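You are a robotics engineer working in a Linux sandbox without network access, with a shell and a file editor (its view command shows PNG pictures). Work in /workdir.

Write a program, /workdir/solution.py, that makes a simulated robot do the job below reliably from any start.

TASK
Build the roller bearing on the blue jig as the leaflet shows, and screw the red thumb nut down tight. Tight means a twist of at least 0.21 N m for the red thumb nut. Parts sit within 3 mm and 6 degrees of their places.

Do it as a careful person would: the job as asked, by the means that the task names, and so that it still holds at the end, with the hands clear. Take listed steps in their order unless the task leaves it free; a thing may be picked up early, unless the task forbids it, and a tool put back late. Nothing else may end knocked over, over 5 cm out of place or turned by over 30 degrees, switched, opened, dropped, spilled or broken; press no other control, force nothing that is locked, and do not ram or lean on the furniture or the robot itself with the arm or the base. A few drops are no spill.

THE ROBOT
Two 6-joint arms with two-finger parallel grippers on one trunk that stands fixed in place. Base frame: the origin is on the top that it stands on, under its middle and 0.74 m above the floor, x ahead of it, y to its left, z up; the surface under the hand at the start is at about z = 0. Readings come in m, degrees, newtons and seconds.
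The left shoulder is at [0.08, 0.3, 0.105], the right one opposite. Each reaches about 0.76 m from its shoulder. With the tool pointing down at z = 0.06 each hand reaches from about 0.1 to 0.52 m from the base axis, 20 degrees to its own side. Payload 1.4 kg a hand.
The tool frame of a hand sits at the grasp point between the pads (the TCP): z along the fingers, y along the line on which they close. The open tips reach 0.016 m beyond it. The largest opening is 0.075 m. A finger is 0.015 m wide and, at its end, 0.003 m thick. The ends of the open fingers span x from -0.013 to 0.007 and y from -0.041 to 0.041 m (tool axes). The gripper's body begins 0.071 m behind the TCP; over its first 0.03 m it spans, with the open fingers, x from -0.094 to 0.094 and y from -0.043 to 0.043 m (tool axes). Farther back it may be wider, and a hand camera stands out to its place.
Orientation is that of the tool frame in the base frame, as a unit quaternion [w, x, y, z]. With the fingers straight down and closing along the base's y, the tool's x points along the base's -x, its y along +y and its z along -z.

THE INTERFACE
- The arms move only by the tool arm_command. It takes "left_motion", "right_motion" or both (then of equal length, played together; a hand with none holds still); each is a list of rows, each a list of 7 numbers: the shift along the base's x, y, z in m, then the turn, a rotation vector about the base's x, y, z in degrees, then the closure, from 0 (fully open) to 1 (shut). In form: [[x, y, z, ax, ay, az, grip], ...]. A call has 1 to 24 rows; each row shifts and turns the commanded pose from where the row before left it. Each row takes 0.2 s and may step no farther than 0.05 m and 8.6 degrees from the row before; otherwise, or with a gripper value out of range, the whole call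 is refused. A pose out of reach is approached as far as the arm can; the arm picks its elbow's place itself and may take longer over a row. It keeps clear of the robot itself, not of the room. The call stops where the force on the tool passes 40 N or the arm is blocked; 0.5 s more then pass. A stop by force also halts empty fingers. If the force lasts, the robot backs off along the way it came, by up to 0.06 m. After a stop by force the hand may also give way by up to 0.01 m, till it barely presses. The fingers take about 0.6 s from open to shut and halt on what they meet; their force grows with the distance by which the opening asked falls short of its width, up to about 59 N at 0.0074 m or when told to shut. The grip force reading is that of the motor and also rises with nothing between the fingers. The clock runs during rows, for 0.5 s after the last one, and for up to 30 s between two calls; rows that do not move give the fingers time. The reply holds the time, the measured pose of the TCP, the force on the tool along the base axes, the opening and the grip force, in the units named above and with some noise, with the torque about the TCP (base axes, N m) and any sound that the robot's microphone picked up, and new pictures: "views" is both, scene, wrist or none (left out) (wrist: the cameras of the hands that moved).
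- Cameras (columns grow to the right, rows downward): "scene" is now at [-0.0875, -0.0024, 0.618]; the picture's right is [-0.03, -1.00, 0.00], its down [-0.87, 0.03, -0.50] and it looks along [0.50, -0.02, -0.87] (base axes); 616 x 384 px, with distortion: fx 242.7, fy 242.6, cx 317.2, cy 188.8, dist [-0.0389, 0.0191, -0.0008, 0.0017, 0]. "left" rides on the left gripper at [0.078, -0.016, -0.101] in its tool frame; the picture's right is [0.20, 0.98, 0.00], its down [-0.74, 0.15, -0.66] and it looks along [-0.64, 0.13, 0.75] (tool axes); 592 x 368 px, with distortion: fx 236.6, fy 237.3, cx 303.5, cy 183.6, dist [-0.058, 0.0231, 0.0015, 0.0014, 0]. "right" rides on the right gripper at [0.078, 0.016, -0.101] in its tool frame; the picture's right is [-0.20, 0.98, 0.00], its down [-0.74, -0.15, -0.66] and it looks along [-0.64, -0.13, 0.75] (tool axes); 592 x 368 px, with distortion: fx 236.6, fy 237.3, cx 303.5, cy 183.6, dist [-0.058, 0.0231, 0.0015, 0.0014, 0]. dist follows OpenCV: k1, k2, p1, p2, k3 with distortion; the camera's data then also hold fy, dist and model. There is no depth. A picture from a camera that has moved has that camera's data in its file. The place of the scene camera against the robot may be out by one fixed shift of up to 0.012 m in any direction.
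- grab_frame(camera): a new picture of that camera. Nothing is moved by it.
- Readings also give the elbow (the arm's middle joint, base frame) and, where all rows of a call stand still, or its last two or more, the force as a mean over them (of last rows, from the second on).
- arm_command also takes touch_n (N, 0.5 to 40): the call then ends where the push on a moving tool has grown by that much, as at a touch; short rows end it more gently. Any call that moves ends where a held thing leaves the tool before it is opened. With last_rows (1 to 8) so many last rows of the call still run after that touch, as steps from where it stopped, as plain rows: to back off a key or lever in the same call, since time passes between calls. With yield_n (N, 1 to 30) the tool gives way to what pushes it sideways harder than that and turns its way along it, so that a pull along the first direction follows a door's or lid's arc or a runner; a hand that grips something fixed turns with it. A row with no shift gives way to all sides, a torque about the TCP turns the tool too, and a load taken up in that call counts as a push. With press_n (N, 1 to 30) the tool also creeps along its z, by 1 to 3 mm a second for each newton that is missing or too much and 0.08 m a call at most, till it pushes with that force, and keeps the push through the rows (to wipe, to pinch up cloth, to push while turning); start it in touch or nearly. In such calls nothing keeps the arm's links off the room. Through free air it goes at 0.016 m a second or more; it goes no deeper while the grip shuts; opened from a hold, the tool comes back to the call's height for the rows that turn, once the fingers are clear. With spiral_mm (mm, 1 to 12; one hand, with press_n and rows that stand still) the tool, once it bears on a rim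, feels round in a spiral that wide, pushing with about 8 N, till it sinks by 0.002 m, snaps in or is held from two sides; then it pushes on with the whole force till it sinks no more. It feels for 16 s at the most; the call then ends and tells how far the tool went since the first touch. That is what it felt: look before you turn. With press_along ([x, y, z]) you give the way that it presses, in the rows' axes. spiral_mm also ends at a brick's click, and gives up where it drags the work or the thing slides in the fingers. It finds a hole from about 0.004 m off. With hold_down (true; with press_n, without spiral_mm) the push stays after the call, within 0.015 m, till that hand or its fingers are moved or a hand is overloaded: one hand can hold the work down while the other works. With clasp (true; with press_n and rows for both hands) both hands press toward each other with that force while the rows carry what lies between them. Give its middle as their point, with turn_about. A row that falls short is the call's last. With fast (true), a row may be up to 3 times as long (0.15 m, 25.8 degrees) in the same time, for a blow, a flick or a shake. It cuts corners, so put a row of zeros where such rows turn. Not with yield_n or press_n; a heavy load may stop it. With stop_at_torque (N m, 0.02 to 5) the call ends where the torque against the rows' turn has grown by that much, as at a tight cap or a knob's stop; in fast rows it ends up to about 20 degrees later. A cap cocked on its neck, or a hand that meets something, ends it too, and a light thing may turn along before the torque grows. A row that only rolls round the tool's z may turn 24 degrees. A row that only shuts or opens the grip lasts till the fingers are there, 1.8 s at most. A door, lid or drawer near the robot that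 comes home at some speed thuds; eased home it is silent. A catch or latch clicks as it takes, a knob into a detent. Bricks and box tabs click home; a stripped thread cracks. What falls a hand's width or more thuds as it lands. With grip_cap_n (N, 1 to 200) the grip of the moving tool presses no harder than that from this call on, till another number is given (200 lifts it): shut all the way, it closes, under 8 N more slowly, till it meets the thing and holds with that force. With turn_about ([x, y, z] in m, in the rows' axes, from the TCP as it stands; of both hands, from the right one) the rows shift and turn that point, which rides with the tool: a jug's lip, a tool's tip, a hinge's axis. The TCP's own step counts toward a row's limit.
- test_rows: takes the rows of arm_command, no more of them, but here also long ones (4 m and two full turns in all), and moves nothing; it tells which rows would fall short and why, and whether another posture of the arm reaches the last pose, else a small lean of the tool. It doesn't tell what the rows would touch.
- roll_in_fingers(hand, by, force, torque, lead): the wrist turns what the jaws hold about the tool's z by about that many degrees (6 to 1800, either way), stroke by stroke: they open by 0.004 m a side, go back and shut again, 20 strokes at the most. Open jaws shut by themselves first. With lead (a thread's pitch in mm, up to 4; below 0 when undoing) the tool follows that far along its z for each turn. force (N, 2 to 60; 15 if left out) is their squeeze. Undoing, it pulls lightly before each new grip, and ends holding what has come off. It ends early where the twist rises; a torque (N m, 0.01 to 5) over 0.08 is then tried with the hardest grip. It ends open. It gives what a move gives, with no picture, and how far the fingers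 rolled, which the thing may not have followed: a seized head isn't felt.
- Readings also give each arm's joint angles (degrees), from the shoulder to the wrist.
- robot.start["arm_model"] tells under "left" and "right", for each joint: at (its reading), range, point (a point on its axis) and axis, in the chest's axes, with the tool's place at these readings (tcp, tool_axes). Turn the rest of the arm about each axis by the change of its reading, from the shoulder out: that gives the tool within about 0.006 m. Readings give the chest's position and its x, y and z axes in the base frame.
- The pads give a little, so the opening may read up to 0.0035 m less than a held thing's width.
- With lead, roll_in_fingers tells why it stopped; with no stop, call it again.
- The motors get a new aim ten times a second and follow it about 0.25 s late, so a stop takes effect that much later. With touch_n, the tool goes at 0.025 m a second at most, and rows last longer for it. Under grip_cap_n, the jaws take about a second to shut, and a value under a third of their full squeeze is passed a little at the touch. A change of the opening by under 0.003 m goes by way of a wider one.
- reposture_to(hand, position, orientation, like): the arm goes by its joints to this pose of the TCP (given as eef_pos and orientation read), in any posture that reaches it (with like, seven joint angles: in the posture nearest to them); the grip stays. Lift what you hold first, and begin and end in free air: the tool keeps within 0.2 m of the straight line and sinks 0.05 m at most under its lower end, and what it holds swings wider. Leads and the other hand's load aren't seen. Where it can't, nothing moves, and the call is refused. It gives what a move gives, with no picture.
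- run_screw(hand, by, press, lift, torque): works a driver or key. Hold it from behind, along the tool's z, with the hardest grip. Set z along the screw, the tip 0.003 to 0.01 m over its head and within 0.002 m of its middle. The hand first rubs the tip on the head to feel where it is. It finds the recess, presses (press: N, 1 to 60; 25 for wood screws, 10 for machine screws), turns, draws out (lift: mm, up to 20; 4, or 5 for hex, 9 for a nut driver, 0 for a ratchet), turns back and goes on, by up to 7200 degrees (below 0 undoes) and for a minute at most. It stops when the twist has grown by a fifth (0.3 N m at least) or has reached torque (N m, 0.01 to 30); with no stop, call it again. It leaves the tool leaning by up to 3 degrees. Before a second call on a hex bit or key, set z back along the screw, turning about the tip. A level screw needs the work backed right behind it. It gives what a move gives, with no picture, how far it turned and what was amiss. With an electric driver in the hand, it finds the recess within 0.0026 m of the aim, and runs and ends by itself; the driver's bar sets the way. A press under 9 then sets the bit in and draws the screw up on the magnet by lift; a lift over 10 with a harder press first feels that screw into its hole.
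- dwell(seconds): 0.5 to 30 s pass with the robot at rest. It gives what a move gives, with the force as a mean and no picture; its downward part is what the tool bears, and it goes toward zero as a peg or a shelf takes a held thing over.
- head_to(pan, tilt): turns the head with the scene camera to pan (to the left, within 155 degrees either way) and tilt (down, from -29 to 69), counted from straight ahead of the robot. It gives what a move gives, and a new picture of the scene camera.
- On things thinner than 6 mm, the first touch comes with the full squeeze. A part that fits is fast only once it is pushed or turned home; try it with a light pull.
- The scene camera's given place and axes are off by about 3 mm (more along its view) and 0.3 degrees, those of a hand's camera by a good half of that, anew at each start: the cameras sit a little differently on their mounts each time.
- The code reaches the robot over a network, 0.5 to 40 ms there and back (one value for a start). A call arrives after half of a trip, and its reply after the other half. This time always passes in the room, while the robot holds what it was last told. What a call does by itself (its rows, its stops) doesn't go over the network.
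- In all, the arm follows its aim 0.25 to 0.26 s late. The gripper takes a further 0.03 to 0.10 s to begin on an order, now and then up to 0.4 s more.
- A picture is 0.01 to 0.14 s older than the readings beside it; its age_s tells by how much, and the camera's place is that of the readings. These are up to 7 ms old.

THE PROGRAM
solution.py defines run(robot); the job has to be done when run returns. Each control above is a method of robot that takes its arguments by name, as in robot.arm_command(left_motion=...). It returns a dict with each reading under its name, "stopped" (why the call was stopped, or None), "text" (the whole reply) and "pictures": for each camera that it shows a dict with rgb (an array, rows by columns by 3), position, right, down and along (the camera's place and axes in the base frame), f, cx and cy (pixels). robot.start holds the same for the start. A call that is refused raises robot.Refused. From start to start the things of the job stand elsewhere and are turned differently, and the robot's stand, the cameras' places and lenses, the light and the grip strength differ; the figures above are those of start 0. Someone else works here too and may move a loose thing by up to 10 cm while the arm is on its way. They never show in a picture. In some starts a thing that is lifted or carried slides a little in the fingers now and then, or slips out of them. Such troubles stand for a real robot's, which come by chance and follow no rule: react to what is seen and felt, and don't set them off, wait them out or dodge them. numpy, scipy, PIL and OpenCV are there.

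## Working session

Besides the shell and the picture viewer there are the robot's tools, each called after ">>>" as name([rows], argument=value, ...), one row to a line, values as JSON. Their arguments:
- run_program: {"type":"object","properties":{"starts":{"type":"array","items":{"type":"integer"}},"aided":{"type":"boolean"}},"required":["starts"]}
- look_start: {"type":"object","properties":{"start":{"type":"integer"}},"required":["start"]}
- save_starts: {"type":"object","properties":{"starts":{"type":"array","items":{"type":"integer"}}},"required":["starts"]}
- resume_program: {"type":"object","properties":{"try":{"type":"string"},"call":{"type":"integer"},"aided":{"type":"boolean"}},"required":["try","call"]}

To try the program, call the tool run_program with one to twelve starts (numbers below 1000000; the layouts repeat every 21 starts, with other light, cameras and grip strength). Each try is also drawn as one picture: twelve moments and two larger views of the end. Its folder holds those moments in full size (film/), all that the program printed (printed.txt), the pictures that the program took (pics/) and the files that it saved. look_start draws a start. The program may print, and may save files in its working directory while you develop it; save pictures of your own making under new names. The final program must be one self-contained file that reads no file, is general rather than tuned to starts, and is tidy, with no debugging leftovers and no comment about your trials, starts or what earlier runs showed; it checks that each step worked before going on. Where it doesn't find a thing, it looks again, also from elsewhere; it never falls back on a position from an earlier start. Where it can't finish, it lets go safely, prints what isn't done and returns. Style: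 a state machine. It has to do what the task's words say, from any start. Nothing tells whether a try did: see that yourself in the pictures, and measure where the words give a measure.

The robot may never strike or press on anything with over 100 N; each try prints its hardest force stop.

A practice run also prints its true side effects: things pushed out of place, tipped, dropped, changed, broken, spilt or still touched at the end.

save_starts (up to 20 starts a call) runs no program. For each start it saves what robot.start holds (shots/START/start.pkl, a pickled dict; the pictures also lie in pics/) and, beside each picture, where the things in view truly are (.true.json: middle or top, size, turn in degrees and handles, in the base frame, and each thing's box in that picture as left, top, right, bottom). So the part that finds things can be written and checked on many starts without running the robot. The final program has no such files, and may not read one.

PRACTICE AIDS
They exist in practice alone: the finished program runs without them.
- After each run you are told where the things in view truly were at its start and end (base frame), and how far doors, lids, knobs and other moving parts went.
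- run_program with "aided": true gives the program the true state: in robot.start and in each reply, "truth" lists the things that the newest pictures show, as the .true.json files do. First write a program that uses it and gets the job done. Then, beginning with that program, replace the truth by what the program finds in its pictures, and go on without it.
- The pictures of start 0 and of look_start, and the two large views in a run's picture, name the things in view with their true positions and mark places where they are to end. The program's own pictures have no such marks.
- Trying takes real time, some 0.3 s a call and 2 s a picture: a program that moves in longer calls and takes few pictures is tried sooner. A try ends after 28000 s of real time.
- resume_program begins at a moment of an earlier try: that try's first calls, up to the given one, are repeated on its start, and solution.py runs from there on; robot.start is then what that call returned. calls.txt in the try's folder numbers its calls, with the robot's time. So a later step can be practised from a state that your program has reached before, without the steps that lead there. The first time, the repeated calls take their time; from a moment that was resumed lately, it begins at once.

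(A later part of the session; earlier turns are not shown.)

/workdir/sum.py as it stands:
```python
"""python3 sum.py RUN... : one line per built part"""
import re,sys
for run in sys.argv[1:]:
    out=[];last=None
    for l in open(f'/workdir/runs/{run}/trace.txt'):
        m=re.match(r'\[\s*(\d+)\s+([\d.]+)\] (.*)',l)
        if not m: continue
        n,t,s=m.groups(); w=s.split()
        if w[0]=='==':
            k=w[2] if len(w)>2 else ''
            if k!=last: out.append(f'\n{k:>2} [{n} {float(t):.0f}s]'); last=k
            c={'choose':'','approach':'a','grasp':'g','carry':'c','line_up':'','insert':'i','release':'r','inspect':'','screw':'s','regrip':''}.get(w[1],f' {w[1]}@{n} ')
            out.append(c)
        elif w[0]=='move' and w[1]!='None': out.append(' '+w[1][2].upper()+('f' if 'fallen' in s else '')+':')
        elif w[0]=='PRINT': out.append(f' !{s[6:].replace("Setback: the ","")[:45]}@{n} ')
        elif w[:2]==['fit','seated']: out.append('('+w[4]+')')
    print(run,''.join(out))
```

```bash
cd /workdir && python3 sum.py 045_start164 045_start168 && wc -l src/*.py
```

```text
045_start164 
   [0 0s] begin@0 
 0 [0 0s] survey@0  L:agcir
 1 [30 75s] L:agcir
 2 [50 113s] L:agcir
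 3 [60 133s] L:agcir
 4 [69 154s] L:agcir
 5 [79 177s] L:agcir
 6 [104 217s] L:agcir
 7 [118 243s] L:agcir
 8 [128 265s] L:agcir
 9 [146 300s] L:agcir
10 [165 335s] L:agciiir
11 [194 387s] R:agcir
12 [218 445s] R:agcir
13 [233 475s] R:ag set_down@242  R:agcir
14 [263 536s] L:agcir
15 [279 571s] L:agcir
16 [295 600s] R:ag set_down@300  L:agcir
17 [322 660s] search@322  survey@322  search@326  search@328  search@329  search@330  search@331  search@332  search@333  search@334  search@335  search@336  search@337  search@338  search@339  search@340  search@341  search@342  search@343  search@344  search@345  search@346  search@347  search@348  search@353  search@354  search@355  search@356  search@357  search@358  search@359  search@360  search@361  search@362  search@363  search@367  survey@367  search@372  search@374  search@375  search@376  search@377  search@378  search@379  search@380  search@381  search@382  search@383  L:a search@385  R:a search@391  search@394  search@395  search@396  search@397  search@398  search@399  search@400  search@401  R:a search@407  search@408  search@409  search@410  search@411  search@412  search@413  search@414  search@415  search@416  search@417  search@418  search@422  give_up@422  !Not done: thumb nut@425 
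045_start168 
   [0 0s] begin@0 
 0 [0 0s] survey@0  L:agcir
 1 [26 74s] L:agcir
 2 [39 101s] L:agcir
 3 [54 128s] L:agcir
 4 [69 157s] L:agcir press@82 
 5 [85 193s] L:agcir
 6 [101 221s] L:agcir
 7 [113 245s] L:agcir
 8 [122 267s] L:agcir
 9 [137 295s] L:a R:agcir press@161  R:agciir
10 [205 430s] R:agcir
11 [227 467s] R:agcir
12 [245 500s] R:ag set_down@251  R:agcir
13 [263 542s] search@263  survey@263  search@268  search@270  search@271  search@272  search@273  search@274  search@275  search@276  search@277  search@278  search@279  search@280  search@281  search@282  search@283  search@284  search@285  search@286  search@287  search@289  search@290  search@291  search@296  search@297  search@298  search@299  search@300  search@301  search@302  search@303  search@304  search@305  search@306  search@307  search@311  survey@311  L:a search@318  search@319  search@320  search@321  search@322  search@323  search@324  search@325  search@326  search@327  search@328  search@329  search@330  search@331  search@332  search@333  search@334  Lf:ag !fingers did not get down beside the fallen ro@337  recover@337  Rf:ag set_down@347  Rf:ag set_down@355  Rf:ag set_down@364  Rf:ag set_down@372  Rf:ag set_down@379  Rf:ag set_down@386  Rf:ag set_down@393  Rf:ag set_down@401  Rf:ag set_down@409  Rf:ag set_down@416  Rf:ag set_down@423  Rf:ag set_down@433  Rf:ag set_down@440  Rf:ag set_down@448  Rf:ag set_down@456  Rf:ag set_down@466  Rf:ag set_down@473  Rf:ag set_down@482  Rf:ag set_down@490  Rf:ag set_down@497  Rf:ag set_down@508  Rf:ag set_down@515  Rf:ag set_down@522  Rf:ag set_down@529  Rf:a Rf:ag set_down@538  Rf:ag set_down@545  Rf:ag set_down@553  Rf: give_up@556  !Not done: roller, outer ring, angle ring, cla@558 
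   209 src/a_kin.py
    76 src/b_view.py
   172 src/c_fit.py
   261 src/d_shapes.py
   116 src/e_survey.py
    43 src/f_body.py
   137 src/g_space.py
   166 src/h_arm.py
   144 src/i_calib.py
   178 src/j_parts.py
    59 src/j_tumble.py
   164 src/k_hand.py
   205 src/l_bench.py
   336 src/m_plan.py
   518 src/n_job.py
  2784 total
```

```bash
cd /workdir && tail -40 runs/045_start164/trace.txt | cut -c1-260; cat runs/045_start164/printed.txt | tail
```

```text
[416 1345.9]    built [('inn', array([-0.64,  0.37]), 0.0), ('cag', array([ 0.19, -0.49]), 1.4)] jig [320.26 120.02   0.  ] 0.2
[416 1345.9]    move None cpu 1.2
[416 1345.9] == search 17
[417 1363.6]     arm_command right 9 p [ 505.8 -362.3   87.6] w 75.0 F [-0.6, -0.7, -0.6] T -0.01 10.3s
[417 1363.6]       miss [ 0.21  0.97 -1.32 -1.04  0.42 -0.03] mm [ 8.91  2.07 -2.47]
[417 1363.6]       look bias [ 0.  0. -0.] [ 0.  0. -0.]
[417 1363.6]    KNOWN [] true []
[417 1363.6] == choose 17
[417 1363.6]    built [('inn', array([-0.64,  0.37]), 0.0), ('cag', array([ 0.19, -0.49]), 1.4)] jig [320.26 120.02   0.  ] 0.2
[417 1363.6]    move None cpu 0.9
[417 1363.6] == search 17
[418 1376.9]     arm_command right 15 p [ 485.  -322.2  139.4] w 75.0 F [1.0, -0.4, -0.6] T 0.07 9.7s
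[418 1376.9]       miss [ 0.   -0.19  0.07 -0.07 -0.05 -0.35] mm [-0.3  -0.23  0.98]
[418 1376.9]       look bias [ 0. -0.  0.] [ 0. -0. -0.]
[418 1376.9]    KNOWN [] true []
[418 1376.9] == choose 17
[418 1376.9]    built [('inn', array([-0.64,  0.37]), 0.0), ('cag', array([ 0.19, -0.49]), 1.4)] jig [320.26 120.02   0.  ] 0.2
[418 1376.9]    move None cpu 1.0
[418 1376.9] == search 17
[419 1394.4]     arm_command right 16 p [  12.8 -573.4  151.2] w 75.0 F [-0.7, -2.4, 1.4] T -0.02 11.2s
[419 1394.4]       miss [ 0.26 -0.68  0.42 -0.03 -0.14  0.99] mm [1.93 1.71 1.27]
[420 1395.2]     reposture_to left 0 p [ 10.5 576.7 151.4] w 75.0 F [-0.5, 1.5, 1.5] T 0.0 0.7s
[421 1400.6]     arm_command left 24 p [386.9  63.4 139.3] w 75.0 F [-2.4, 0.1, -1.7] T -0.01 4.2s
[422 1403.1]     arm_command left 10 p [ 165.5 -130.7  127.5] w 75.0 F [0.2, 2.8, -2.3] T 0.02 3.0s
[422 1403.1]       miss [-0.52 -0.26  1.05 -0.47 -0.76 -0.32] mm [-6.55  0.27 -3.25]
[422 1403.1]       fit sight tray_shape sup 1.00 n 57 d [2.25 0.92 0.35] [-0.11 -0.11  0.08]
[422 1403.1]       look bias [-1.81 -0.47 -0.14] [-0.03  0.16 -0.16]
[422 1403.1]    KNOWN [] true []
[422 1403.1] == choose 17
[422 1403.1]    built [('inn', array([-0.64,  0.37]), 0.0), ('cag', array([ 0.19, -0.49]), 1.4)] jig [320.21 120.02   0.  ] 0.2
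[422 1403.1]    move None cpu 0.8
[422 1403.1] == search 17
[422 1403.1] == give_up 17
[423 1412.8]     arm_command left 5 p [ 164.5 -131.3  128.4] w 75.0 F [0.2, 1.5, -2.6] T 0.02 7.9s
[423 1412.8]       miss [-0.01 -0.09  0.22 -0.24  0.04 -0.13] mm [ 0.04 -0.15 -0.27]
[424 1418.2]     arm_command left 24 p [214.1 578.1 150.8] w 75.0 F [1.2, 2.0, 1.6] T -0.01 5.1s
[425 1420.1]     arm_command left 7 p [ 10.8 577.4 150.9] w 75.0 F [-1.2, 2.0, 1.9] T -0.01 2.4s
[425 1420.1]       miss [-0.36 -0.02 -0.19 -0.21  0.29  0.18] mm [0.49 1.74 0.93]
[425 1420.1] PRINT Not done: thumb nut
[425 1420.1] end
Not done: thumb nut
calls 425 built 17
```

```bash
cd /workdir && cat src/n_job.py
```

```text
# --------------------------------------------------------------------------
# The job
# --------------------------------------------------------------------------

HOVER, HOOK_PRESS = 7 * MM, 15 * MM
OVER_ROLLERS = ROLLER.seat + ROLLER.height + 4.5 * MM
PAD_SHIFTS = np.array([-5, -3.5, -2, 2, 3.5, 5]) * MM
FLEX = 0.15   # of how far a hand stays short of its aim, the share that the motors do not show
MOST_ASKEW = 4.5 * DEG
SURVEY_PANS = (0, 45, -45)
NOWHERE = Pose((10.0, 0.0, 0.0))
SNUG, TIGHT = 0.25, 0.45   # N m as read, the wrist's friction included
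NUT_GRIP_LEVEL, NUT_TURN_LEVEL = NUT.seat + 3 * MM, NUT.seat - 1 * MM
FREE_TURNS = 4   # the nut needs more than that to get from the stud's tip to the disc
MOST_SETBACKS, MOST_MOVES, MOST_SEARCHES, MOST_TRIES, MOST_TURNS = 10, 30, 2, 5, 12


class Aim:
    """Where to aim a held part, given that it may be off from where it seems, most of all along the line of sight."""

    def __init__(self, sight):
        draws = np.random.default_rng(0).standard_t(3, (2000, 4))
        self.errors = (0.45 * draws[:, :3] + 1.1 * draws[:, 3:] * sight) * MM
        self.weights, self.shift, self.tries = np.ones(len(draws)), np.zeros(3), 0

    def chances(self, shifts):
        """For each shift and each error, whether the part goes in."""
        return ramp(np.linalg.norm((shifts[:, None] + self.errors)[..., :2], axis=2), 1.4 * MM, 0.8 * MM)

    def landed(self, offset, rim):
        """Aim anew, as the part landed at offset from its entry; rim gives the height of what lies around that."""
        places = offset + self.errors
        self.weights *= 1 - 0.95 * self.chances(offset[None])[0]
        if rim:
            self.weights /= 1 + ((places[:, 2] - rim(places)) / (0.7 * MM)) ** 2
        shifts = grid_shifts(4 * MM, 0.3 * MM)
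        self.shift, self.tries = shifts[np.argmax(self.chances(shifts) @ self.weights)], self.tries + 1


class Step:
    """What has been tried for the part that comes next."""

    def __init__(self):
        self.setbacks = self.moves = self.searches = 0
        self.failed, self.outlooks, self.views = [], [], []
        self.turned, self.twists, self.stroke, self.grip = 0.0, [0.0], None, None

    def shuns(self, part):
        return sum(flat_distance(part.pose.p, place) < 0.01 for place in self.failed) > 1


class Job:
    """The state machine: each state is a method that returns the next one."""

    def __init__(self, robot):
        self.robot = robot
        self.hands = [Hand(robot, name) for name in SIDE]
        self.hand = self.bench = self.planner = self.move = self.stand = self.aim = None
        self.calibrated, self.step = [], Step()

    def run(self, state):
        while state:
            try:
                state = state()
            except (Setback, self.robot.Refused) as setback:
                print("Setback:", setback)
                self.step.setbacks += 1
                if state in (self.approach, self.grasp):
                    self.planner.mishaps.append(self.move)
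                state = self.recover if self.step.setbacks <= MOST_SETBACKS else self.give_up

    # ---- looking and travelling ------------------------------------------

    def scene(self, reply):
        view = View(reply["pictures"]["scene"])
        colour = view.bench_colour()
        view.balance(BENCH_GREEN if colour is None else colour)
        hide_stand(view)
        for hand in self.hands:
            hide_arm(view, hand.name, hand.arm.q, hand.arm.opening)
        return view

    def look(self):
        """The working hand's last picture, with its camera's pose checked against the jig."""
        hand = self.hand
        if hand.part and not hand.grips(hand.part.kind):
            raise Setback(f"the {hand.part.kind.name} slipped out")
        view, state = hand.view(), hand.arm.state
        covers = [(hand.eye.tool(*state) @ hand.held, hand.part.kind.tube)] if hand.part else []
        self.bench.sight(hand.eye, state, view, covers)
        hand.bias = view.pose @ hand.eye.camera(state).inv()
        return view

    def way(self, hand, start, goal, opening=None, margin=0.012):
        """Legs from one posture to another, above the parts."""
        points = np.vstack([hand.points(), hand.points(opening)])
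        way = find_way(self.planner.space(hand), hand.eye, start, goal, points, margin)
        if way is None:
            raise Setback(f"no free way for the {hand.name} arm")
        return [(q, BRISK) for q in way]

    def travel(self, hand, goal, opening=None, settle=2, margin=0.012):
        """Go to a posture, and take a picture there unless the arm is not to settle."""
        hand.bias = Pose()
        hand.arm.follow(self.way(hand, hand.arm.links, goal, opening, margin), opening, settle, look=settle > 0)

    def park(self, hand):
        if np.abs(hand.arm.q - park_posture(hand.name)).max() > 5 * DEG:
            self.travel(hand, park_posture(hand.name), FULL_OPENING, settle=0)
        hand.arm.forget_aim()

    def use(self, hand):
        """Make hand the working one; at its first use its arm is calibrated."""
        self.park(self.planner.other(hand))
        self.hand = hand
        if hand not in self.calibrated:
            shots = []
            for q in self.planner.sighting_postures(hand, 6):
                self.travel(hand, q, FULL_OPENING, settle=3, margin=0.025)
                hand.check_mount()
                shots.append((hand.arm.state, hand.view()))
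            if not self.bench.calibrate(hand.eye, shots):
                raise Setback(f"the {hand.name} camera did not find the jig")
            self.calibrated.append(hand)
        return hand

    # ---- handling ----------------------------------------------------------

    def far_ring(self):
        """(hand, part, poses of the tool) for drawing the next part nearer; None if it cannot be drawn."""
        for part in self.bench.loose:
            if part.kind is self.bench.next_kind and not self.step.shuns(part):
                for hand in sorted(self.hands, key=lambda hand: flat_distance(arm_base(hand.name), part.pose.p)):
                    tools = self.planner.drawing(hand, part)
                    if tools:
                        return hand, part, tools
        return None

    def descent(self):
        """The tool's pose at the part to be taken, and legs down to it, slow beside the part.

        Where the robot would meet its own body, the pads take the part off their middle.
        """
        move, hand, kind = self.move, self.hand, self.move.part.kind
        along, beside = unit(np.cross(move.grip.R[:, 1], UP)), kind.height - kind.pinch[2] + 8 * MM
        planned = (move.grip.to_world(PAD) - kind.pinch) @ along
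        for shift in [0.0] + sorted(PAD_SHIFTS - planned, key=abs):
            tool = move.pick.pose @ move.grip.shifted(along * shift)
            legs = hand.shaft(tool, [CARRY_LEVEL, beside])
            legs += legs[-1:] + hand.shaft(tool, [beside, 0.0], 2 * SLOW)
            if hand.arm.reaches(hand.arm.course(legs)[0]):
                return tool, legs
        raise Setback(f"the {kind.name} is too near the robot's body for this grip")

    def lift_to(self, stand):
        """Legs that lift the held part from where it is and take it above a stand."""
        hand = self.hand
        over_jig = flat_distance(hand.part_pose.p, self.bench.jig.p) < OUTER.radius + hand.part.kind.radius
        legs = hand.lift((OVER_STUD if over_jig else CARRY_LEVEL) - hand.foot_level)
        hand.bias = Pose()
        return legs + self.way(hand, legs[-1][0], stand.above)

    def let_go(self, level, opening, look=False):
        """Open the fingers and lift their tips to a level."""
        hand = self.hand
        hand.hold(None, None)
        hand.arm.follow(hand.lift(level - hand.tip_level), min(opening, FULL_OPENING), 1 + look, look, open_first=True)

    def put_down_here(self):
        hand = self.hand
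        if hand.part:
            hand.arm.follow(hand.shaft(hand.tool, [0.0, -hand.foot_level], SLOW), settle=2)

    def entry(self):
        """The pose at which the held part enters its place."""
        return Pose(self.bench.entry(self.hand.part.kind) + self.aim.shift, self.stand.pose.R)

    def hover(self, legs, level):
        """After legs, come from a level to just above the entry, from where the shoulder alone gets there."""
        hand, entry = self.hand, self.entry()
        tool = entry @ hand.held.inv()
        down = hand.shaft(tool, [level - entry.p[2], HOVER + 6 * MM, 0.0])
        posture = down.pop()[0]
        posture[1] += HOVER / joint_twists(hand.name, posture, entry.p)[2, 1]
        hand.arm.learn(*hand.arm.follow(legs + down + [(posture, GENTLE)], settle=3, look=True))

    def watch(self):
        """Measure the part in the fingers and those on the jig in the last picture."""
        hand, kind = self.hand, self.hand.part.kind
        view = self.look()
        if not hand.measure_held(view) and self.step.setbacks < 4:
            raise Setback(f"the {kind.name} has shifted in the fingers")
        if kind is not OUTER:
            self.bench.watch_built(view, [(hand.part_pose, kind.tube)])

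    def around_nut(self, yaws, level):
        """Legs that turn the hand about the stud."""
        tools = [Pose(self.bench.jig.p + UP * level, rot_z(yaw)) @ self.step.grip for yaw in yaws]
        return [(q, BRISK) for q in map(self.hand.posture, tools) if q is not None]

    def nut_yaws(self):
        """The yaws of the stroke that lie behind the hand and those that lie ahead of it."""
        stroke = self.step.stroke
        now = (self.hand.tool @ self.step.grip.inv()).yaw
        at = int(np.argmin(np.abs(wrap(np.array(stroke) - now))))
        return stroke[at::-1], stroke[at + 1:]

    def built_in(self, pose):
        self.bench.built.append(Part(self.bench.next_kind, pose))
        self.step = Step()
        return self.choose

    # ---- states ----------------------------------------------------------

    def begin(self):
        """Find the jig, the tray and the leaflet."""
        view = self.scene(self.robot.start)
        jig = find_jig(view)
        for pan in SURVEY_PANS:
            if jig is None:
                view = self.scene(self.robot.head_to(pan=pan / 2, tilt=52))
                jig = find_jig(view)
        if jig is None:
            print("Not done: nothing is built, as the blue jig was not found.")
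            return None
        self.bench = Bench(find_borders([view]), jig, find_tray(view), find_leaflet(view, jig) or NOWHERE,
                           [hand.eye for hand in self.hands])
        self.planner = Planner(self.bench, self.hands)
        for hand in self.hands:
            hand.check_mount()
        return self.survey

    def survey(self):
        """Find the loose parts with the head camera, the arms out of its way."""
        bench = self.bench
        for hand in self.hands:
            self.park(hand)
        views = [self.scene(self.robot.head_to(pan=pan, tilt=62)) for pan in SURVEY_PANS]
        if not self.calibrated:
            bench.leaflet = find_leaflet(views[0], bench.jig) or bench.leaflet
            bench.sight(bench.head, views[0].told, views[0], rough=True)
            self.use(self.planner.builder)
            bench.leaflet = upright(bench.leaflet.shifted(bench.head.x[:3]))
        for view in views:
            bench.sight(bench.head, view.told, view)
        bench.loose, bench.borders = [], find_borders(views)
        for view in views:
            bench.add(find_parts(view, bench.wanted(), (0.42, 0.0), (0.52, 0.8), bench.ground))
        return self.choose

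    def search(self):
        """Look for the next part: with the head camera, then from close by.

        That begins where the part went missing, or else where a parked arm hides the bench from the head.
        """
        step, bench = self.step, self.bench
        if not step.outlooks:
            builder = self.planner.builder.name
            start = bench.losses.get(bench.next_kind, forward(builder, park_posture(builder)).p)
            step.searches += 1
            step.failed, step.views, step.outlooks = [], [], self.planner.outlooks(start)
            return self.survey if step.searches <= MOST_SEARCHES else self.give_up
        hand, posture, place = step.outlooks.pop(0)
        self.travel(self.use(hand), posture, FULL_OPENING, margin=0.02)
        step.views.append((place, self.look()))
        bench.refresh(step.views[-1][1], place, 0.16)
        views = [view for middle, view in step.views if flat_distance(middle, place) < 0.24][-4:]
        if len(views) > 2 and bench.next_kind is not ROLLER and (bench.next_kind in bench.losses or step.searches > 1):
            bench.hunt(views, place)
        return self.choose

    def choose(self):
        step = self.step
        if self.bench.next_kind is None:
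            return self.finish
        self.move = self.planner.next_move(self.hand, [part for part in self.bench.loose if not step.shuns(part)])
        if self.move is None and not self.far_ring():
            return self.search
        step.moves += 1
        return self.give_up if step.moves > MOST_MOVES else self.approach if self.move else self.draw_near

    def draw_near(self):
        """Hook the shut fingertips into a ring that is too far to be taken, and draw it nearer."""
        hand, part, tools = self.far_ring()
        self.travel(self.use(hand), hand.raised(tools[0], CARRY_LEVEL), 0.0)
        tools = part in self.bench.refresh(self.look(), part.pose.p) and self.planner.drawing(hand, part)
        self.step.failed.append(part.pose.p)
        self.bench.forget(part)
        if tools:
            legs = hand.shaft(tools[0], [0.03, -HOOK_PRESS], 2 * SLOW)
            legs += [leg for tool in tools for leg in hand.shaft(tool, [0.0, -HOOK_PRESS], 2 * SLOW)]
            hand.arm.follow(legs)
            self.let_go(OVER_STUD, 0.0, look=True)
            self.bench.refresh(self.look(), part.pose.p, 0.25)
        return self.choose

    def approach(self):
        """Go above the part, and see whether it is still there."""
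        move, hand = self.move, self.use(self.move.hand)
        part, kind, expected = move.part, move.part.kind, move.part.pose.p
        if self.step.setbacks:
            hand.arm.forget_aim()
        self.travel(hand, move.pick.above, kind.widths[0])
        view = self.look()
        if part not in self.bench.refresh(view, expected):
            self.step.failed.append(expected)
            self.bench.forget(part)
            return self.choose
        self.bench.check_way_up(view, part)
        move.pick = part.kind is kind and self.planner.taking(hand, part, move.grip, move.pick.pose)
        return self.grasp if move.pick and flat_distance(expected, part.pose.p) < 0.015 else self.choose

    def grasp(self):
        move, hand = self.move, self.hand
        part, kind = move.part, move.part.kind
        tool, legs = self.descent()
        self.step.failed.append(part.pose.p)
        hand.arm.learn(*hand.arm.follow(legs, settle=2))
        if (hand.tool.p - tool.p)[2] < 9 * MM:
            hand.trim(hand.tool.to_world(PAD), tool.to_world(PAD), np.array([0.9, 1.3, 1.3]) * MM)
        if (hand.tool.p - tool.p)[2] > 4.5 * MM:
            raise Setback(f"the fingers did not get down beside the {kind.name}")
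        hand.arm.set_opening(0.0, look=True)
        if not hand.grips(kind):
            raise Setback(f"the fingers missed the {kind.name}")
        self.step.failed.pop()
        self.step.searches, self.step.outlooks, part.tumbled = 0, [], False
        self.bench.forget(part)
        view, across = self.look(), hand.tool.R[:, 1]
        hand.hold(part, hand.tool.inv() @ move.pick.pose.shifted(across * ((hand.tool.p - tool.p) @ across)))
        hand.measure_held(view, standing=True)
        return self.carry if move.direct else self.set_down

    def set_down(self):
        """Leave the held part on a free place of the bench."""
        hand, part = self.hand, self.hand.part
        stand = self.planner.leaving(hand, part, hand.held.inv()) or self.planner.leaving(hand, part, self.move.grip)
        if stand is None:
            raise Setback(f"no place to leave the {part.kind.name}")
        self.planner.bad_places.append(stand.pose.p)
        hand.arm.follow(self.lift_to(stand), settle=2, look=True)
        self.bench.refresh(self.look(), stand.pose.p)
        if self.planner.free_room(part, stand.pose.p) < 8 * MM:
            raise Setback(f"the place for the {part.kind.name} is taken")
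        tool = stand.pose @ hand.held.inv()
        hand.arm.follow(hand.shaft(tool, [CARRY_LEVEL, 6 * MM]) + hand.shaft(tool, [6 * MM, -2 * MM], SLOW), settle=2)
        self.planner.bad_places.pop()
        part.leave(hand.part_pose)
        self.let_go(CARRY_LEVEL + hand.tip_level, hand.arm.opening + 2 * LET_GO)
        self.bench.loose.append(part)
        return self.choose

    def carry(self):
        hand, kind = self.hand, self.hand.part.kind
        self.stand = self.planner.entering(hand, kind, hand.held.inv()) or self.planner.entering(hand, kind, self.move.grip)
        if self.stand is None:
            raise Setback(f"the {kind.name} cannot be built in as it is held")
        self.aim = Aim(self.stand.pose.R @ unit(hand.held.to_local(hand.eye.mount.p) - UP * kind.height / 2))
        legs = self.lift_to(self.stand)
        if kind is ROLLER:
            self.hover(legs + legs[-1:], OVER_STUD)
        else:
            hand.arm.follow(legs, settle=2, look=True)
            self.watch()
            self.hover([], hand.part_pose.p[2])
        return self.line_up

    def line_up(self):
        """Bring the part, as the camera shows it, level and straight above its entry."""
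        hand = self.hand
        for _ in range(3):
            self.watch()
            pose, goal = hand.part_pose, self.entry().p
            if pose.R[2, 2] < np.cos(3 * DEG) or pose.p[2] < goal[2] + 2 * MM:
                self.hover([], pose.p[2])
            elif hand.trim(pose.p, goal, np.array([np.inf, 0.35, 0.3]) * MM) > 2.5 * MM:
                hand.arm.send([hand.arm.aim], look=True)
            else:
                break
        return self.insert

    def insert(self):
        """Lower the part gently; if it lands on a rim, lift it and line it up again."""
        hand, kind = self.hand, self.hand.part.kind
        entry = self.entry()
        tool = Pose(entry.p, hand.part_pose.R) @ hand.held.inv()
        depth = kind.entry - kind.release + (2 * MM if kind.release == kind.seat else 0)
        if kind is ROLLER:
            depth = np.clip(hand.tip_level - (hand.part_pose.p - entry.p)[2] - OVER_ROLLERS, 7.5 * MM, depth)
        start = hand.arm.links + hand.swung(hand.part_pose.p, entry.p - UP * 2 * MM) * [0, 1, 0, 0, 0, 0]
        first = min(depth, (12 + 2 * self.aim.tries) * MM)
        hand.arm.follow([(start, SLOW)] + hand.shaft(tool, [-2 * MM, -first], SLOW), settle=2)
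        offset = hand.part_pose.p - self.bench.entry(kind)
        if offset[2] > min(5 * MM - first, -3.2 * MM):
            self.aim.landed(offset + UP * FLEX * (offset[2] + first), self.bench.pocket_rim if kind is ROLLER else None)
            if self.aim.tries == MOST_TRIES:
                raise Setback(f"the {kind.name} did not go in")
            self.hover([], hand.part_pose.p[2])
            return self.line_up
        if depth > first:
            hand.arm.follow(hand.shaft(tool, [-first, -depth], 2 * SLOW), settle=2)
        if kind is not NUT:
            return self.release
        self.step.stroke, self.step.grip, self.step.twists = self.planner.stroke(hand, self.move.grip), hand.held.inv(), [0.0]
        hand.hold(None, None)
        return self.screw

    def screw(self):
        """Turn the nut clockwise for one stroke, in shorter steps once it begins to bind."""
        arm, yaws, twists = self.hand.arm, self.nut_yaws()[1], self.step.twists
        while yaws and min(twists[-2:]) < TIGHT:
            count = 1 if twists[-1] > SNUG else 3 if self.step.turned > FREE_TURNS * 2 * np.pi else 16
            legs, yaws = self.around_nut(yaws[:count], NUT_TURN_LEVEL), yaws[count:]
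            if legs:
                arm.follow(legs)
                twists.append(arm.reply[arm.name + "_ft_torque"][2])
                self.step.turned += len(legs) * STROKE_STEP
        if twists[-1] > SNUG:
            arm.send([arm.aim_for(arm.q, 0)])
        if min(twists[-2:]) >= TIGHT:
            return self.release
        return self.regrip if self.step.turned < MOST_TURNS * 2 * np.pi else self.give_up

    def regrip(self):
        """Turn the open fingers back, and take the nut again."""
        hand, step = self.hand, self.step
        step.grip = self.move.grip
        hand.arm.follow(self.around_nut(self.nut_yaws()[0], NUT_GRIP_LEVEL), NUT.widths[0], settle=2, open_first=True)
        hand.arm.set_opening(0.0)
        if not hand.grips(NUT):
            step.stroke = None
            raise Setback("the thumb nut is not on the stud")
        return self.screw

    def release(self):
        """Let go; beside a roller the fingers open only above its neighbours, which they would tip."""
        hand = self.hand
        if self.bench.next_kind is ROLLER and hand.tip_level < OVER_ROLLERS - 3 * MM:
            hand.arm.follow(hand.lift(OVER_ROLLERS - 1 * MM - hand.tip_level), settle=2)
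        self.let_go(OVER_STUD, hand.arm.opening + LET_GO * (3 if self.step.stroke else 1), look=True)
        return self.inspect

    def inspect(self):
        """See whether the part that left the fingers over the jig sits in its place; if it is turned askew, it is taken anew."""
        view = self.look()
        self.bench.watch_built(view, [])
        pose = self.bench.seated(view, self.bench.next_kind)
        if pose and abs(pose.yaw) < MOST_ASKEW:
            return self.built_in(pose)
        if pose:
            self.bench.loose.append(Part(self.bench.next_kind, self.bench.jig @ pose, tumbled=True))
            return self.choose
        self.bench.refresh(view, self.bench.jig.p, 0.2)
        return self.press

    def press(self):
        """Push the part home with the shut fingertips; where they stop tells whether it is there."""
        hand, kind = self.hand, self.bench.next_kind
        seat = self.bench.seat(kind)
        top, proud = kind.seat + kind.height, np.inf
        for turn in (15, 195, 105, 285) if kind.face[0] else (0, 0):
            point = seat + heading(turn * DEG) * (kind.radius - 2.5 * MM) * (kind.face[0] > 0) + UP * kind.height
            stand, grip = self.planner.touching(hand, self.bench.jig.to_world(point))
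            self.travel(hand, stand.above, 0.0)
            self.look()
            tool = stand.pose @ grip
            hand.arm.follow(hand.shaft(tool, [hand.tip_level - top, 0.015]) + hand.shaft(tool, [0.015, -0.014], SLOW), settle=2)
            before, proud = proud, hand.tip_level - top
            hand.arm.follow(hand.lift(max(OVER_STUD, top + 0.015) - hand.tip_level))
            if proud < -2 * MM:
                self.step.stroke = None
                return self.choose
            if max(proud, before if kind.face[0] else 0.0) < 2.5 * MM:
                return self.built_in(Pose(seat))
        raise Setback(f"the {kind.name} stands proud of its place")

    def recover(self):
        """Get clear of the work; a part that is still held is put down, to be taken anew."""
        hand = self.hand
        if hand is None:
            return self.survey
        if hand.part and hand.grips(hand.part.kind):
            return self.set_down
        if self.step.stroke and hand.tip_level < STUD[3]:
            return self.regrip
        lost, over_jig = hand.part, flat_distance(hand.tool.to_world(PAD), self.bench.jig.p) < OUTER.radius + 0.02
        if lost:
            self.bench.losses[lost.kind.righted] = hand.tool.p
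        opening = self.move.part.kind.widths[0] if self.move and not over_jig else hand.arm.opening + LET_GO
        self.let_go(OVER_STUD, opening, look=True)
        if lost and over_jig:
            return self.inspect
        self.bench.refresh(self.look(), hand.tool.p, 0.2)
        return self.choose

    def finish(self):
        for hand in self.hands:
            self.park(hand)
        print("The bearing is built and the thumb nut is tight.")

    def give_up(self):
        """Put down what is held, get the hands clear, and tell what is left to do."""
        hand = self.hand
        ways_out = [self.set_down] if hand and hand.part and hand.grips(hand.part.kind) else []
        ways_out += [self.put_down_here, lambda: self.let_go(OVER_STUD, hand.arm.opening + 2 * LET_GO)] if hand else []
        for action in ways_out + [lambda each=each: self.park(each) for each in self.hands]:
            try:
                action()
            except (Setback, self.robot.Refused) as setback:
                print("Setback:", setback)
        print("Not done:", ", ".join(kind.name for kind in STEPS[len(self.bench.built):]))


def run(robot):
    job = Job(robot)
    job.run(job.begin)
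```

```bash
cd /workdir && cat src/l_bench.py src/e_survey.py
```

```text
# --------------------------------------------------------------------------
# What is known of the bench
# --------------------------------------------------------------------------

ROUGH_SIGHT = np.array([0.02] * 3 + [0.06] * 3)
FINE_SIGHT = np.array([3 * MM] * 3 + [1 * DEG] * 3)
NEARBY = 0.12
BEARING = (0.0, 46 * MM, PLATE_TOP, 46 * MM)
POCKET_ORDER = (0, 6, 3, 9, 1, 7, 4, 10, 2, 8, 5, 11)
STEPS = (INNER, CAGE) + (ROLLER,) * POCKETS + (OUTER, ANGLE, DISC, NUT)


class Bench:
    """Its borders, the jig, the tray, the leaflet, the loose parts and those that are built in.

    The poses of the built parts are given in the jig's frame; losses tells where each kind last went missing.
    """

    def __init__(self, borders, jig, tray, leaflet, eyes):
        self.marks = [Mark(jig, jig_shape)] + ([Mark(tray, tray_shape)] if tray else [])
        self.borders, self.leaflet, self.head = borders, leaflet, HeadEye()
        self.calibration = Calibration(eyes + [self.head] + self.marks)
        self.loose, self.built, self.losses = [], [], {}

    @property
    def jig(self):
        return self.marks[0].pose

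    @property
    def next_kind(self):
        return STEPS[len(self.built)] if len(self.built) < len(STEPS) else None

    def seat(self, kind):
        """Where the next part of a kind belongs, in the jig's frame."""
        place = self.built[:2][-1].pose.p if kind in (CAGE, OUTER) else np.zeros(3)
        if kind is ROLLER:
            place = self.built[1].pose.to_world(heading(POCKET_ORDER[len(self.built) - 2] * POCKET_STEP) * (PITCH_RADIUS + 0.2 * MM))
        return np.array([place[0], place[1], kind.seat])

    def entry(self, kind):
        """Where the next part of a kind enters its place, in the base frame."""
        return self.jig.to_world(self.seat(kind) * [1, 1, 0] + UP * kind.entry)

    def pocket_rim(self, offsets):
        """How high above its entry a roller lands at these offsets from it: on the inner ring or on the prongs."""
        outward = offsets @ unit((self.entry(ROLLER) - self.jig.p) * [1, 1, 0])
        return PLATE_TOP - ROLLER.entry + np.where(outward < -1.1 * MM, INNER.height, CAGE_TOP)

    def standing(self):
        """Every part with its pose in the base frame."""
        return [(part, part.pose) for part in self.loose] + [(part, self.jig @ part.pose) for part in self.built]

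    def covers(self, without=None):
        return [(pose, part.kind.tube) for part, pose in self.standing() if part is not without]

    def inside(self, places):
        """How far the places lie within the bench's borders."""
        return -(places[..., :2] @ self.borders[:, :2].T + self.borders[:, 2]).max(-1)

    def ground(self, place):
        """The level on which a loose part would stand at a place; None where none can."""
        ahead, aside, _ = self.leaflet.to_local(place)
        on_robot = any((np.abs(place - arm_base(hand))[:2] < [0.045, 0.107]).all() for hand in SIDE)
        if (on_robot or np.linalg.norm(place) < TRUNK_FOOT or flat_distance(place, self.jig.p) < CAGE.radius + 4 * MM
                or (ahead > 0 and abs(aside) < LEAFLET_HALF * (1 + 4 * ahead))):
            return None
        inside = max((half - np.abs(mark.pose.to_local(place)[:2])).min() for mark, half in zip(self.marks, (PLATE_HALF, TRAY_HALF)))
        return PLATE_TOP if inside > 0 else 0.0 if inside < -4 * MM else None

    def solids(self, without):
        return ([leaflet_wedge(self.leaflet, 0.01)] + [column(self.jig.p, tube[1], tube[3]) for tube in (POST, STUD)]
                + [slab(mark.pose, half, PLATE_TOP) for mark, half in zip(self.marks, (PLATE_HALF, TRAY_HALF))]
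                + [part.obstacle(pose) for part, pose in self.standing() if part not in without])

    def space(self, fine=False, taken=None):
        """The obstacles: a level above the parts or, if fine, the parts but for the one to be taken, or else the work on the jig."""
        tumbled = [part for part in self.loose if part.tumbled]
        if fine:
            return Space(-1 * MM if taken in tumbled else -0.01, self.solids([taken] if taken else self.built + tumbled))
        jig, things = self.jig.p, [leaflet_wedge(self.leaflet, 0.01)] + [part.obstacle(part.pose) for part in tumbled]
        return Space(CLUTTER_TOP, things + [column(jig, OUTER.radius, OUTER.seat + OUTER.height),
                                            column(jig, INNER.radius, DISC.seat + DISC.height), column(jig, NUT.radius, STUD[3])])

    def calibrate(self, eye, shots):
        """Find an arm's errors from (state, view) of the marks, and tell whether that worked.

        The zeros of the wrist may be far out, so they are searched for first.
        """
        def match(zeros):
            eye.first_zeros, total = np.r_[0, 0, 0, zeros, 0], 0.0
            for (state, view), edges in zip(shots, outlines):
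                view.pose = eye.camera(state)
                total += match_scores(view, edges, np.zeros((1, 3)), 8)[0]
            return total

        outlines = [joined([mark.shape(mark.pose.to_local(view.pose.p)).moved(mark.pose) for mark in self.marks]) for _, view in shots]
        match(max(product(np.arange(-12, 12.1, 1.5) * DEG, np.arange(-10, 10.1, 2) * DEG), key=match))
        for _ in range(2):
            missed = []
            for state, view in shots:
                view.pose = eye.camera(state)
                missed += [] if self.sight(eye, state, view, rough=True) else [(state, view)]
                self.calibration.refine()
            shots = missed
        return sum(sighting[0] is eye for sighting in self.calibration.sightings) >= 4

    def sight(self, eye, state, view, covers=(), rough=False):
        """Check a camera against the jig and the tray, set the view's pose right, and tell whether either was seen."""
        covers, seen = self.covers() + list(covers), None
        for mark in self.marks[::-1]:
            near = [cover for cover in covers if flat_distance(cover[0].p, mark.pose.p) < 0.2]
            fit = (fit_outline(view, mark.shape, mark.pose, ROUGH_SIGHT, 0.025, covers=near, reaches=(8, 5, 3, 2, 1.5, 1.5)) if rough
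                   else fit_outline(view, mark.shape, mark.pose, FINE_SIGHT, covers=near, reaches=(4, 2, 1.5, 1.5)))
            if fit.support > 0.8 and fit.count > (50 if rough else 30):
                seen = self.calibration.add(eye, state, mark, view, fit)
        view.pose = seen or eye.camera(state)
        return seen is not None

    def in_plain_sight(self, view, part):
        rim = circle_edge(part.kind.radius, part.kind.height, STEEL, 12).points + part.pose.p
        return view.shows(view.project(rim), 4).all() and not any(
            behind(pose.to_local(rim), pose.to_local(view.pose.p), tube).any() for pose, tube in self.covers(part))

    def refresh(self, view, middle, half=NEARBY):
        """Bring the loose parts around middle up to date with a view; returns the known ones in it."""
        seen = []
        for part in [part for part in self.loose if flat_distance(part.pose.p, middle) < half]:
            again = self.tumbled([view], part.kind, part.pose) if part.tumbled else recognise(view, part)
            if again:
                part.become(again)
                seen.append(part)
            elif self.in_plain_sight(view, part):
                self.forget(part)
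                self.losses[part.kind.righted] = part.pose.p
            elif part.kind in ROLLERS:
                part.merit = 0.0

        def ground(place):
            taken = any(flat_distance(place, part.pose.p) < part.kind.core + 6 * MM for part in self.loose if part.merit)
            hidden = behind((place + UP * 0.02 - self.jig.p)[None], view.pose.p - self.jig.p, BEARING)[0]
            return None if taken or hidden else self.ground(place)

        kinds = self.wanted() + [FALLEN] * (ROLLER in self.wanted())
        self.add(find_parts(view, kinds, middle, (half, half), ground))
        self.add(find_parts(view, [kind for kind in kinds if kind.radius < 0.02], middle, (half, half), ground, PLATE_TOP))
        return seen

    def tumbled(self, views, kind, pose):
        covers = [(place, part.kind.tube) for part, place in self.standing() if part.kind.righted is not kind.righted]
        return fit_tumbled(views, kind.righted, pose, covers + [(self.jig, POST), (self.jig, STUD)])

    def hunt(self, views, middle):
        """Look in several views for the next part, which may have tumbled to somewhere near middle."""
        kind = self.next_kind
        known = next((part for part in self.loose if part.kind.righted is kind), None)
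        found = best_seen(self.tumbled(views, kind, pose @ Pose(R=rot_z(turn)))
                          for pose in likely_poses(views, kind, middle, self.solids([known]))[:10] for turn in turns_of(kind))
        if found:
            self.forget(known)
            self.loose.append(found)

    def check_way_up(self, view, part):
        """See whether a part that seems to stand on its foot lies on its head."""
        if part.kind not in SAME_BOTH_WAYS and not part.tumbled:
            up, down = (self.tumbled([view], part.kind, part.pose @ lying(part.kind, rot_x(turn))) for turn in (0, np.pi))
            if down and down.merit > (up.merit if up else 0.55) + 0.08:
                part.become(down)

    def forget(self, part):
        self.loose = [other for other in self.loose if other is not part]

    def watch_built(self, view, covers):
        """Follow the small shifts on the jig of what the next part has to fit: the inner ring, then the cage."""
        if 0 < len(self.built) <= 2 + POCKETS:
            part = self.built[:2][-1]
            shape = partial(filled_cage_shape, POCKET_ORDER[:len(self.built) - 2]) if part.kind is CAGE else part.kind.shape
            covers = covers + [(self.jig, POST), (self.jig, STUD)] + [(self.jig @ self.built[0].pose, INNER.tube)] * (part.kind is CAGE)
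            spread = np.array([1 * MM, 1 * MM, 0.1 * MM, 1e-3, 1e-3, 2 * DEG if part.kind.turn else 1e-4])
            fit = fit_outline(view, shape, self.jig @ part.pose, spread, covers=covers, reaches=(4, 2.5, 1.5, 1.5))
            if fit.support > 0.5 and fit.count > 25:
                part.pose = upright(self.jig.inv() @ fit.pose, part.pose.p[2])

    def seated(self, view, kind):
        """The pose on the jig of the next part, if a view shows it in its place, however it is turned there."""
        seat = self.jig @ Pose(self.seat(kind))
        spread = np.array([1 * MM, 1 * MM, 0.2 * MM, 1e-3, 1e-3, 3 * DEG if kind.turn else 1e-4])
        covers = [(self.jig, tube) for tube in (POST, STUD) if tube[3] > kind.seat + kind.height]
        fit = max((fit_outline(view, kind.close, seat @ Pose(R=rot_z(turn)), spread, covers=covers, reaches=(4, 2.5, 1.5, 1.5),
                               slack=0.7 * MM) for turn in turns_of(kind)), key=lambda fit: fit.support)
        if fit.support > 0.74 and fit.count >= 12 and flat_distance(fit.pose.p, seat.p) < 1.8 * MM:
            return upright(self.jig.inv() @ fit.pose, kind.seat)
        return None

    def wanted(self):
        return [kind for kind in KINDS if kind in STEPS[len(self.built):]]

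    def add(self, parts):
        """Take in newly seen parts; there is but one of each kind, except for the rollers."""
        for part in parts:
            rivals = [other for other in self.loose if other.kind.righted is part.kind and part.kind not in ROLLERS]
            if all(part.merit > min(other.merit, 0.9) for other in rivals):
                self.loose = [other for other in self.loose if other not in rivals] + [part]
        self.loose = distinct(self.loose)


# --------------------------------------------------------------------------
# Finding things on the bench
# --------------------------------------------------------------------------


def ramp(x, low, high):
    return np.clip((x - low) / (high - low), 0, 1)


class Plan:
    """A view laid flat on the level z, with soft maps of what colour each cell is."""

    def __init__(self, view, z, middle=(0.4, 0.0), half=(0.52, 0.78), cell=2 * MM):
        self.z, self.cell = z, cell
        self.corner = np.array(middle[:2]) - half
        x, y = (self.corner[k] + cell * np.arange(int(2 * half[k] / cell) + 1) for k in (0, 1))
        self.points = np.stack(np.broadcast_arrays(x[:, None], y[None, :], z), -1)
        pixels = view.project(self.points)
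        self.seen = view.shows(pixels) & (view.pose.to_local(self.points)[..., 2] > 0.03)
        self.rgb = view.sample(pixels)
        r, g, b = np.moveaxis(np.log(self.rgb + 0.03), -1, 0)
        self.light = self.rgb.mean(2)
        self.green, self.blue, self.warm, self.red = g - (r + b) / 2, b - g, r - b, r - g

    def bench(self):
        return ramp(self.green, 0.03, 0.12) * ramp(self.warm, 0.3, 0.12) * ramp(self.blue, 0.05, -0.05)

    def kernel(self, inside, reach):
        """A mean over the cells for which inside(x, y) holds."""
        t = np.arange(-int(reach / self.cell) - 1, int(reach / self.cell) + 2) * self.cell
        mask = inside(t[:, None], t[None, :]).astype(np.float32)
        return mask / mask.sum()

    def ring(self, bore, radius):
        return self.kernel(lambda x, y: (np.hypot(x, y) >= bore) & (np.hypot(x, y) <= radius), radius)

    def total(self, layer, kernel):
        return cv2.filter2D((layer * self.seen).astype(np.float32), -1, kernel, borderType=cv2.BORDER_CONSTANT)

    def mean(self, layer, kernel, least=0.5):
        """The mean of layer under the kernel, pulled to zero where too little of it is seen."""
        return self.total(layer, kernel) / np.maximum(self.total(1, kernel), least)

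    def peaks(self, score, least, apart, most):
        size = 2 * int(apart / self.cell) + 1
        i, j = np.nonzero((score >= least) & (score == ndimage.maximum_filter(score, size)))
        order = np.argsort(-score[i, j])[:most]
        return [(self.points[a, b] * [1, 1, 0], float(score[a, b])) for a, b in zip(i[order], j[order])]


ON_BENCH = np.array([10 * MM, 10 * MM, 0.1 * MM, 0.001, 0.001, 0.1])


def find_slab(view, shape, layer_of, radius, turn):
    """The best pose of a coloured plate whose outline repeats after turn."""
    plan = Plan(view, PLATE_TOP, cell=4 * MM)
    layer = layer_of(plan)
    score = plan.mean(layer, plan.ring(0.02, radius)) * (0.3 + plan.mean(plan.bench(), plan.ring(1.5 * radius, 1.8 * radius)))
    best = None
    for place, _ in plan.peaks(score, 0.2, 0.06, 3):
        shifts, tries = grid_shifts(0.024, 2 * MM), []
        for yaw in np.arange(0, turn, 3 * DEG):
            pose = Pose(place, rot_z(yaw))
            scores = match_scores(view, shape(pose.to_local(view.pose.p))[::2].moved(pose), shifts)
            tries.append((scores.max(), yaw, shifts[scores.argmax()]))
        _, yaw, shift = max(tries, key=lambda t: t[0])
        fit = fit_outline(view, shape, Pose(place + shift, rot_z(yaw)), ON_BENCH, reaches=(2, 1.5, 1.5))
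        if fit.support > 0.6 and (best is None or fit.count > best.count):
            best = fit
    return best and upright(best.pose)


def upright(pose, z=0.0):
    return Pose([pose.p[0], pose.p[1], z], rot_z(pose.yaw))


def find_jig(view):
    return find_slab(view, jig_shape, lambda p: ramp(p.blue, 0.0, 0.2) * ramp(p.warm, -0.1, -0.3), 0.066, np.pi / 2)


def find_tray(view):
    return find_slab(view, tray_shape, lambda p: ramp(p.warm, 0.3, 0.6) * ramp(p.red, 0.0, 0.15), 0.066, np.pi)


def find_borders(views):
    """The lines that bound the bench's green top, as rows (a, b, c) with a x + b y + c < 0 inside."""
    plans = [Plan(view, 0.0, cell=0.01) for view in views]
    green = np.any([plan.seen & (plan.bench() > 0.5) & (plan.green > 0.14) for plan in plans], axis=0)
    patches = ndimage.label(ndimage.binary_opening(green, np.ones((3, 3))))[0]
    top = plans[0].points[patches == 1 + np.bincount(patches.ravel(), minlength=2)[1:].argmax()]
    return ConvexHull(np.vstack([top, SPHERE * TRUNK_FOOT])[:, :2]).equations


def find_leaflet(view, jig):
    """The leaflet's pose: its foot is a long border between bench and paper that faces the jig."""
    plan = Plan(view, 0.0, cell=6 * MM)
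    bench = plan.bench()
    paper = ramp(plan.green, 0.12, 0.05) * ramp(plan.light, 0.4, 0.55)
    best = (0.0, None)
    for yaw in np.arange(-120, 120, 3) * DEG:
        def band(near, far, inner, outer):
            def inside(x, y):
                ahead, aside = x * np.cos(yaw) + y * np.sin(yaw), np.abs(y * np.cos(yaw) - x * np.sin(yaw))
                return (ahead >= near) & (ahead <= far) & (aside >= inner) & (aside <= outer)
            return plan.kernel(inside, outer + 0.02)
        score = (plan.mean(paper, band(0.003, 0.03, 0, LEAFLET_HALF)) * plan.mean(bench, band(-0.03, -0.003, 0, LEAFLET_HALF))
                 * (1 - 0.5 * plan.mean(paper, band(0.003, 0.03, LEAFLET_HALF + 0.01, LEAFLET_HALF + 0.05), 0.1)))
        offset = plan.points - jig.p
        score *= (offset @ heading(yaw) > 0.08) & (np.linalg.norm(offset, axis=2) < 0.4)
        if score.max() > best[0]:
            best = (score.max(), Pose(plan.points[np.unravel_index(score.argmax(), score.shape)], rot_z(yaw)))
    if best[0] < 0.3:
        return None
    return upright(fit_outline(view, leaflet_shape, best[1], ON_BENCH * [2, 2, 1, 1, 1, 1], search=0.03).pose)
```

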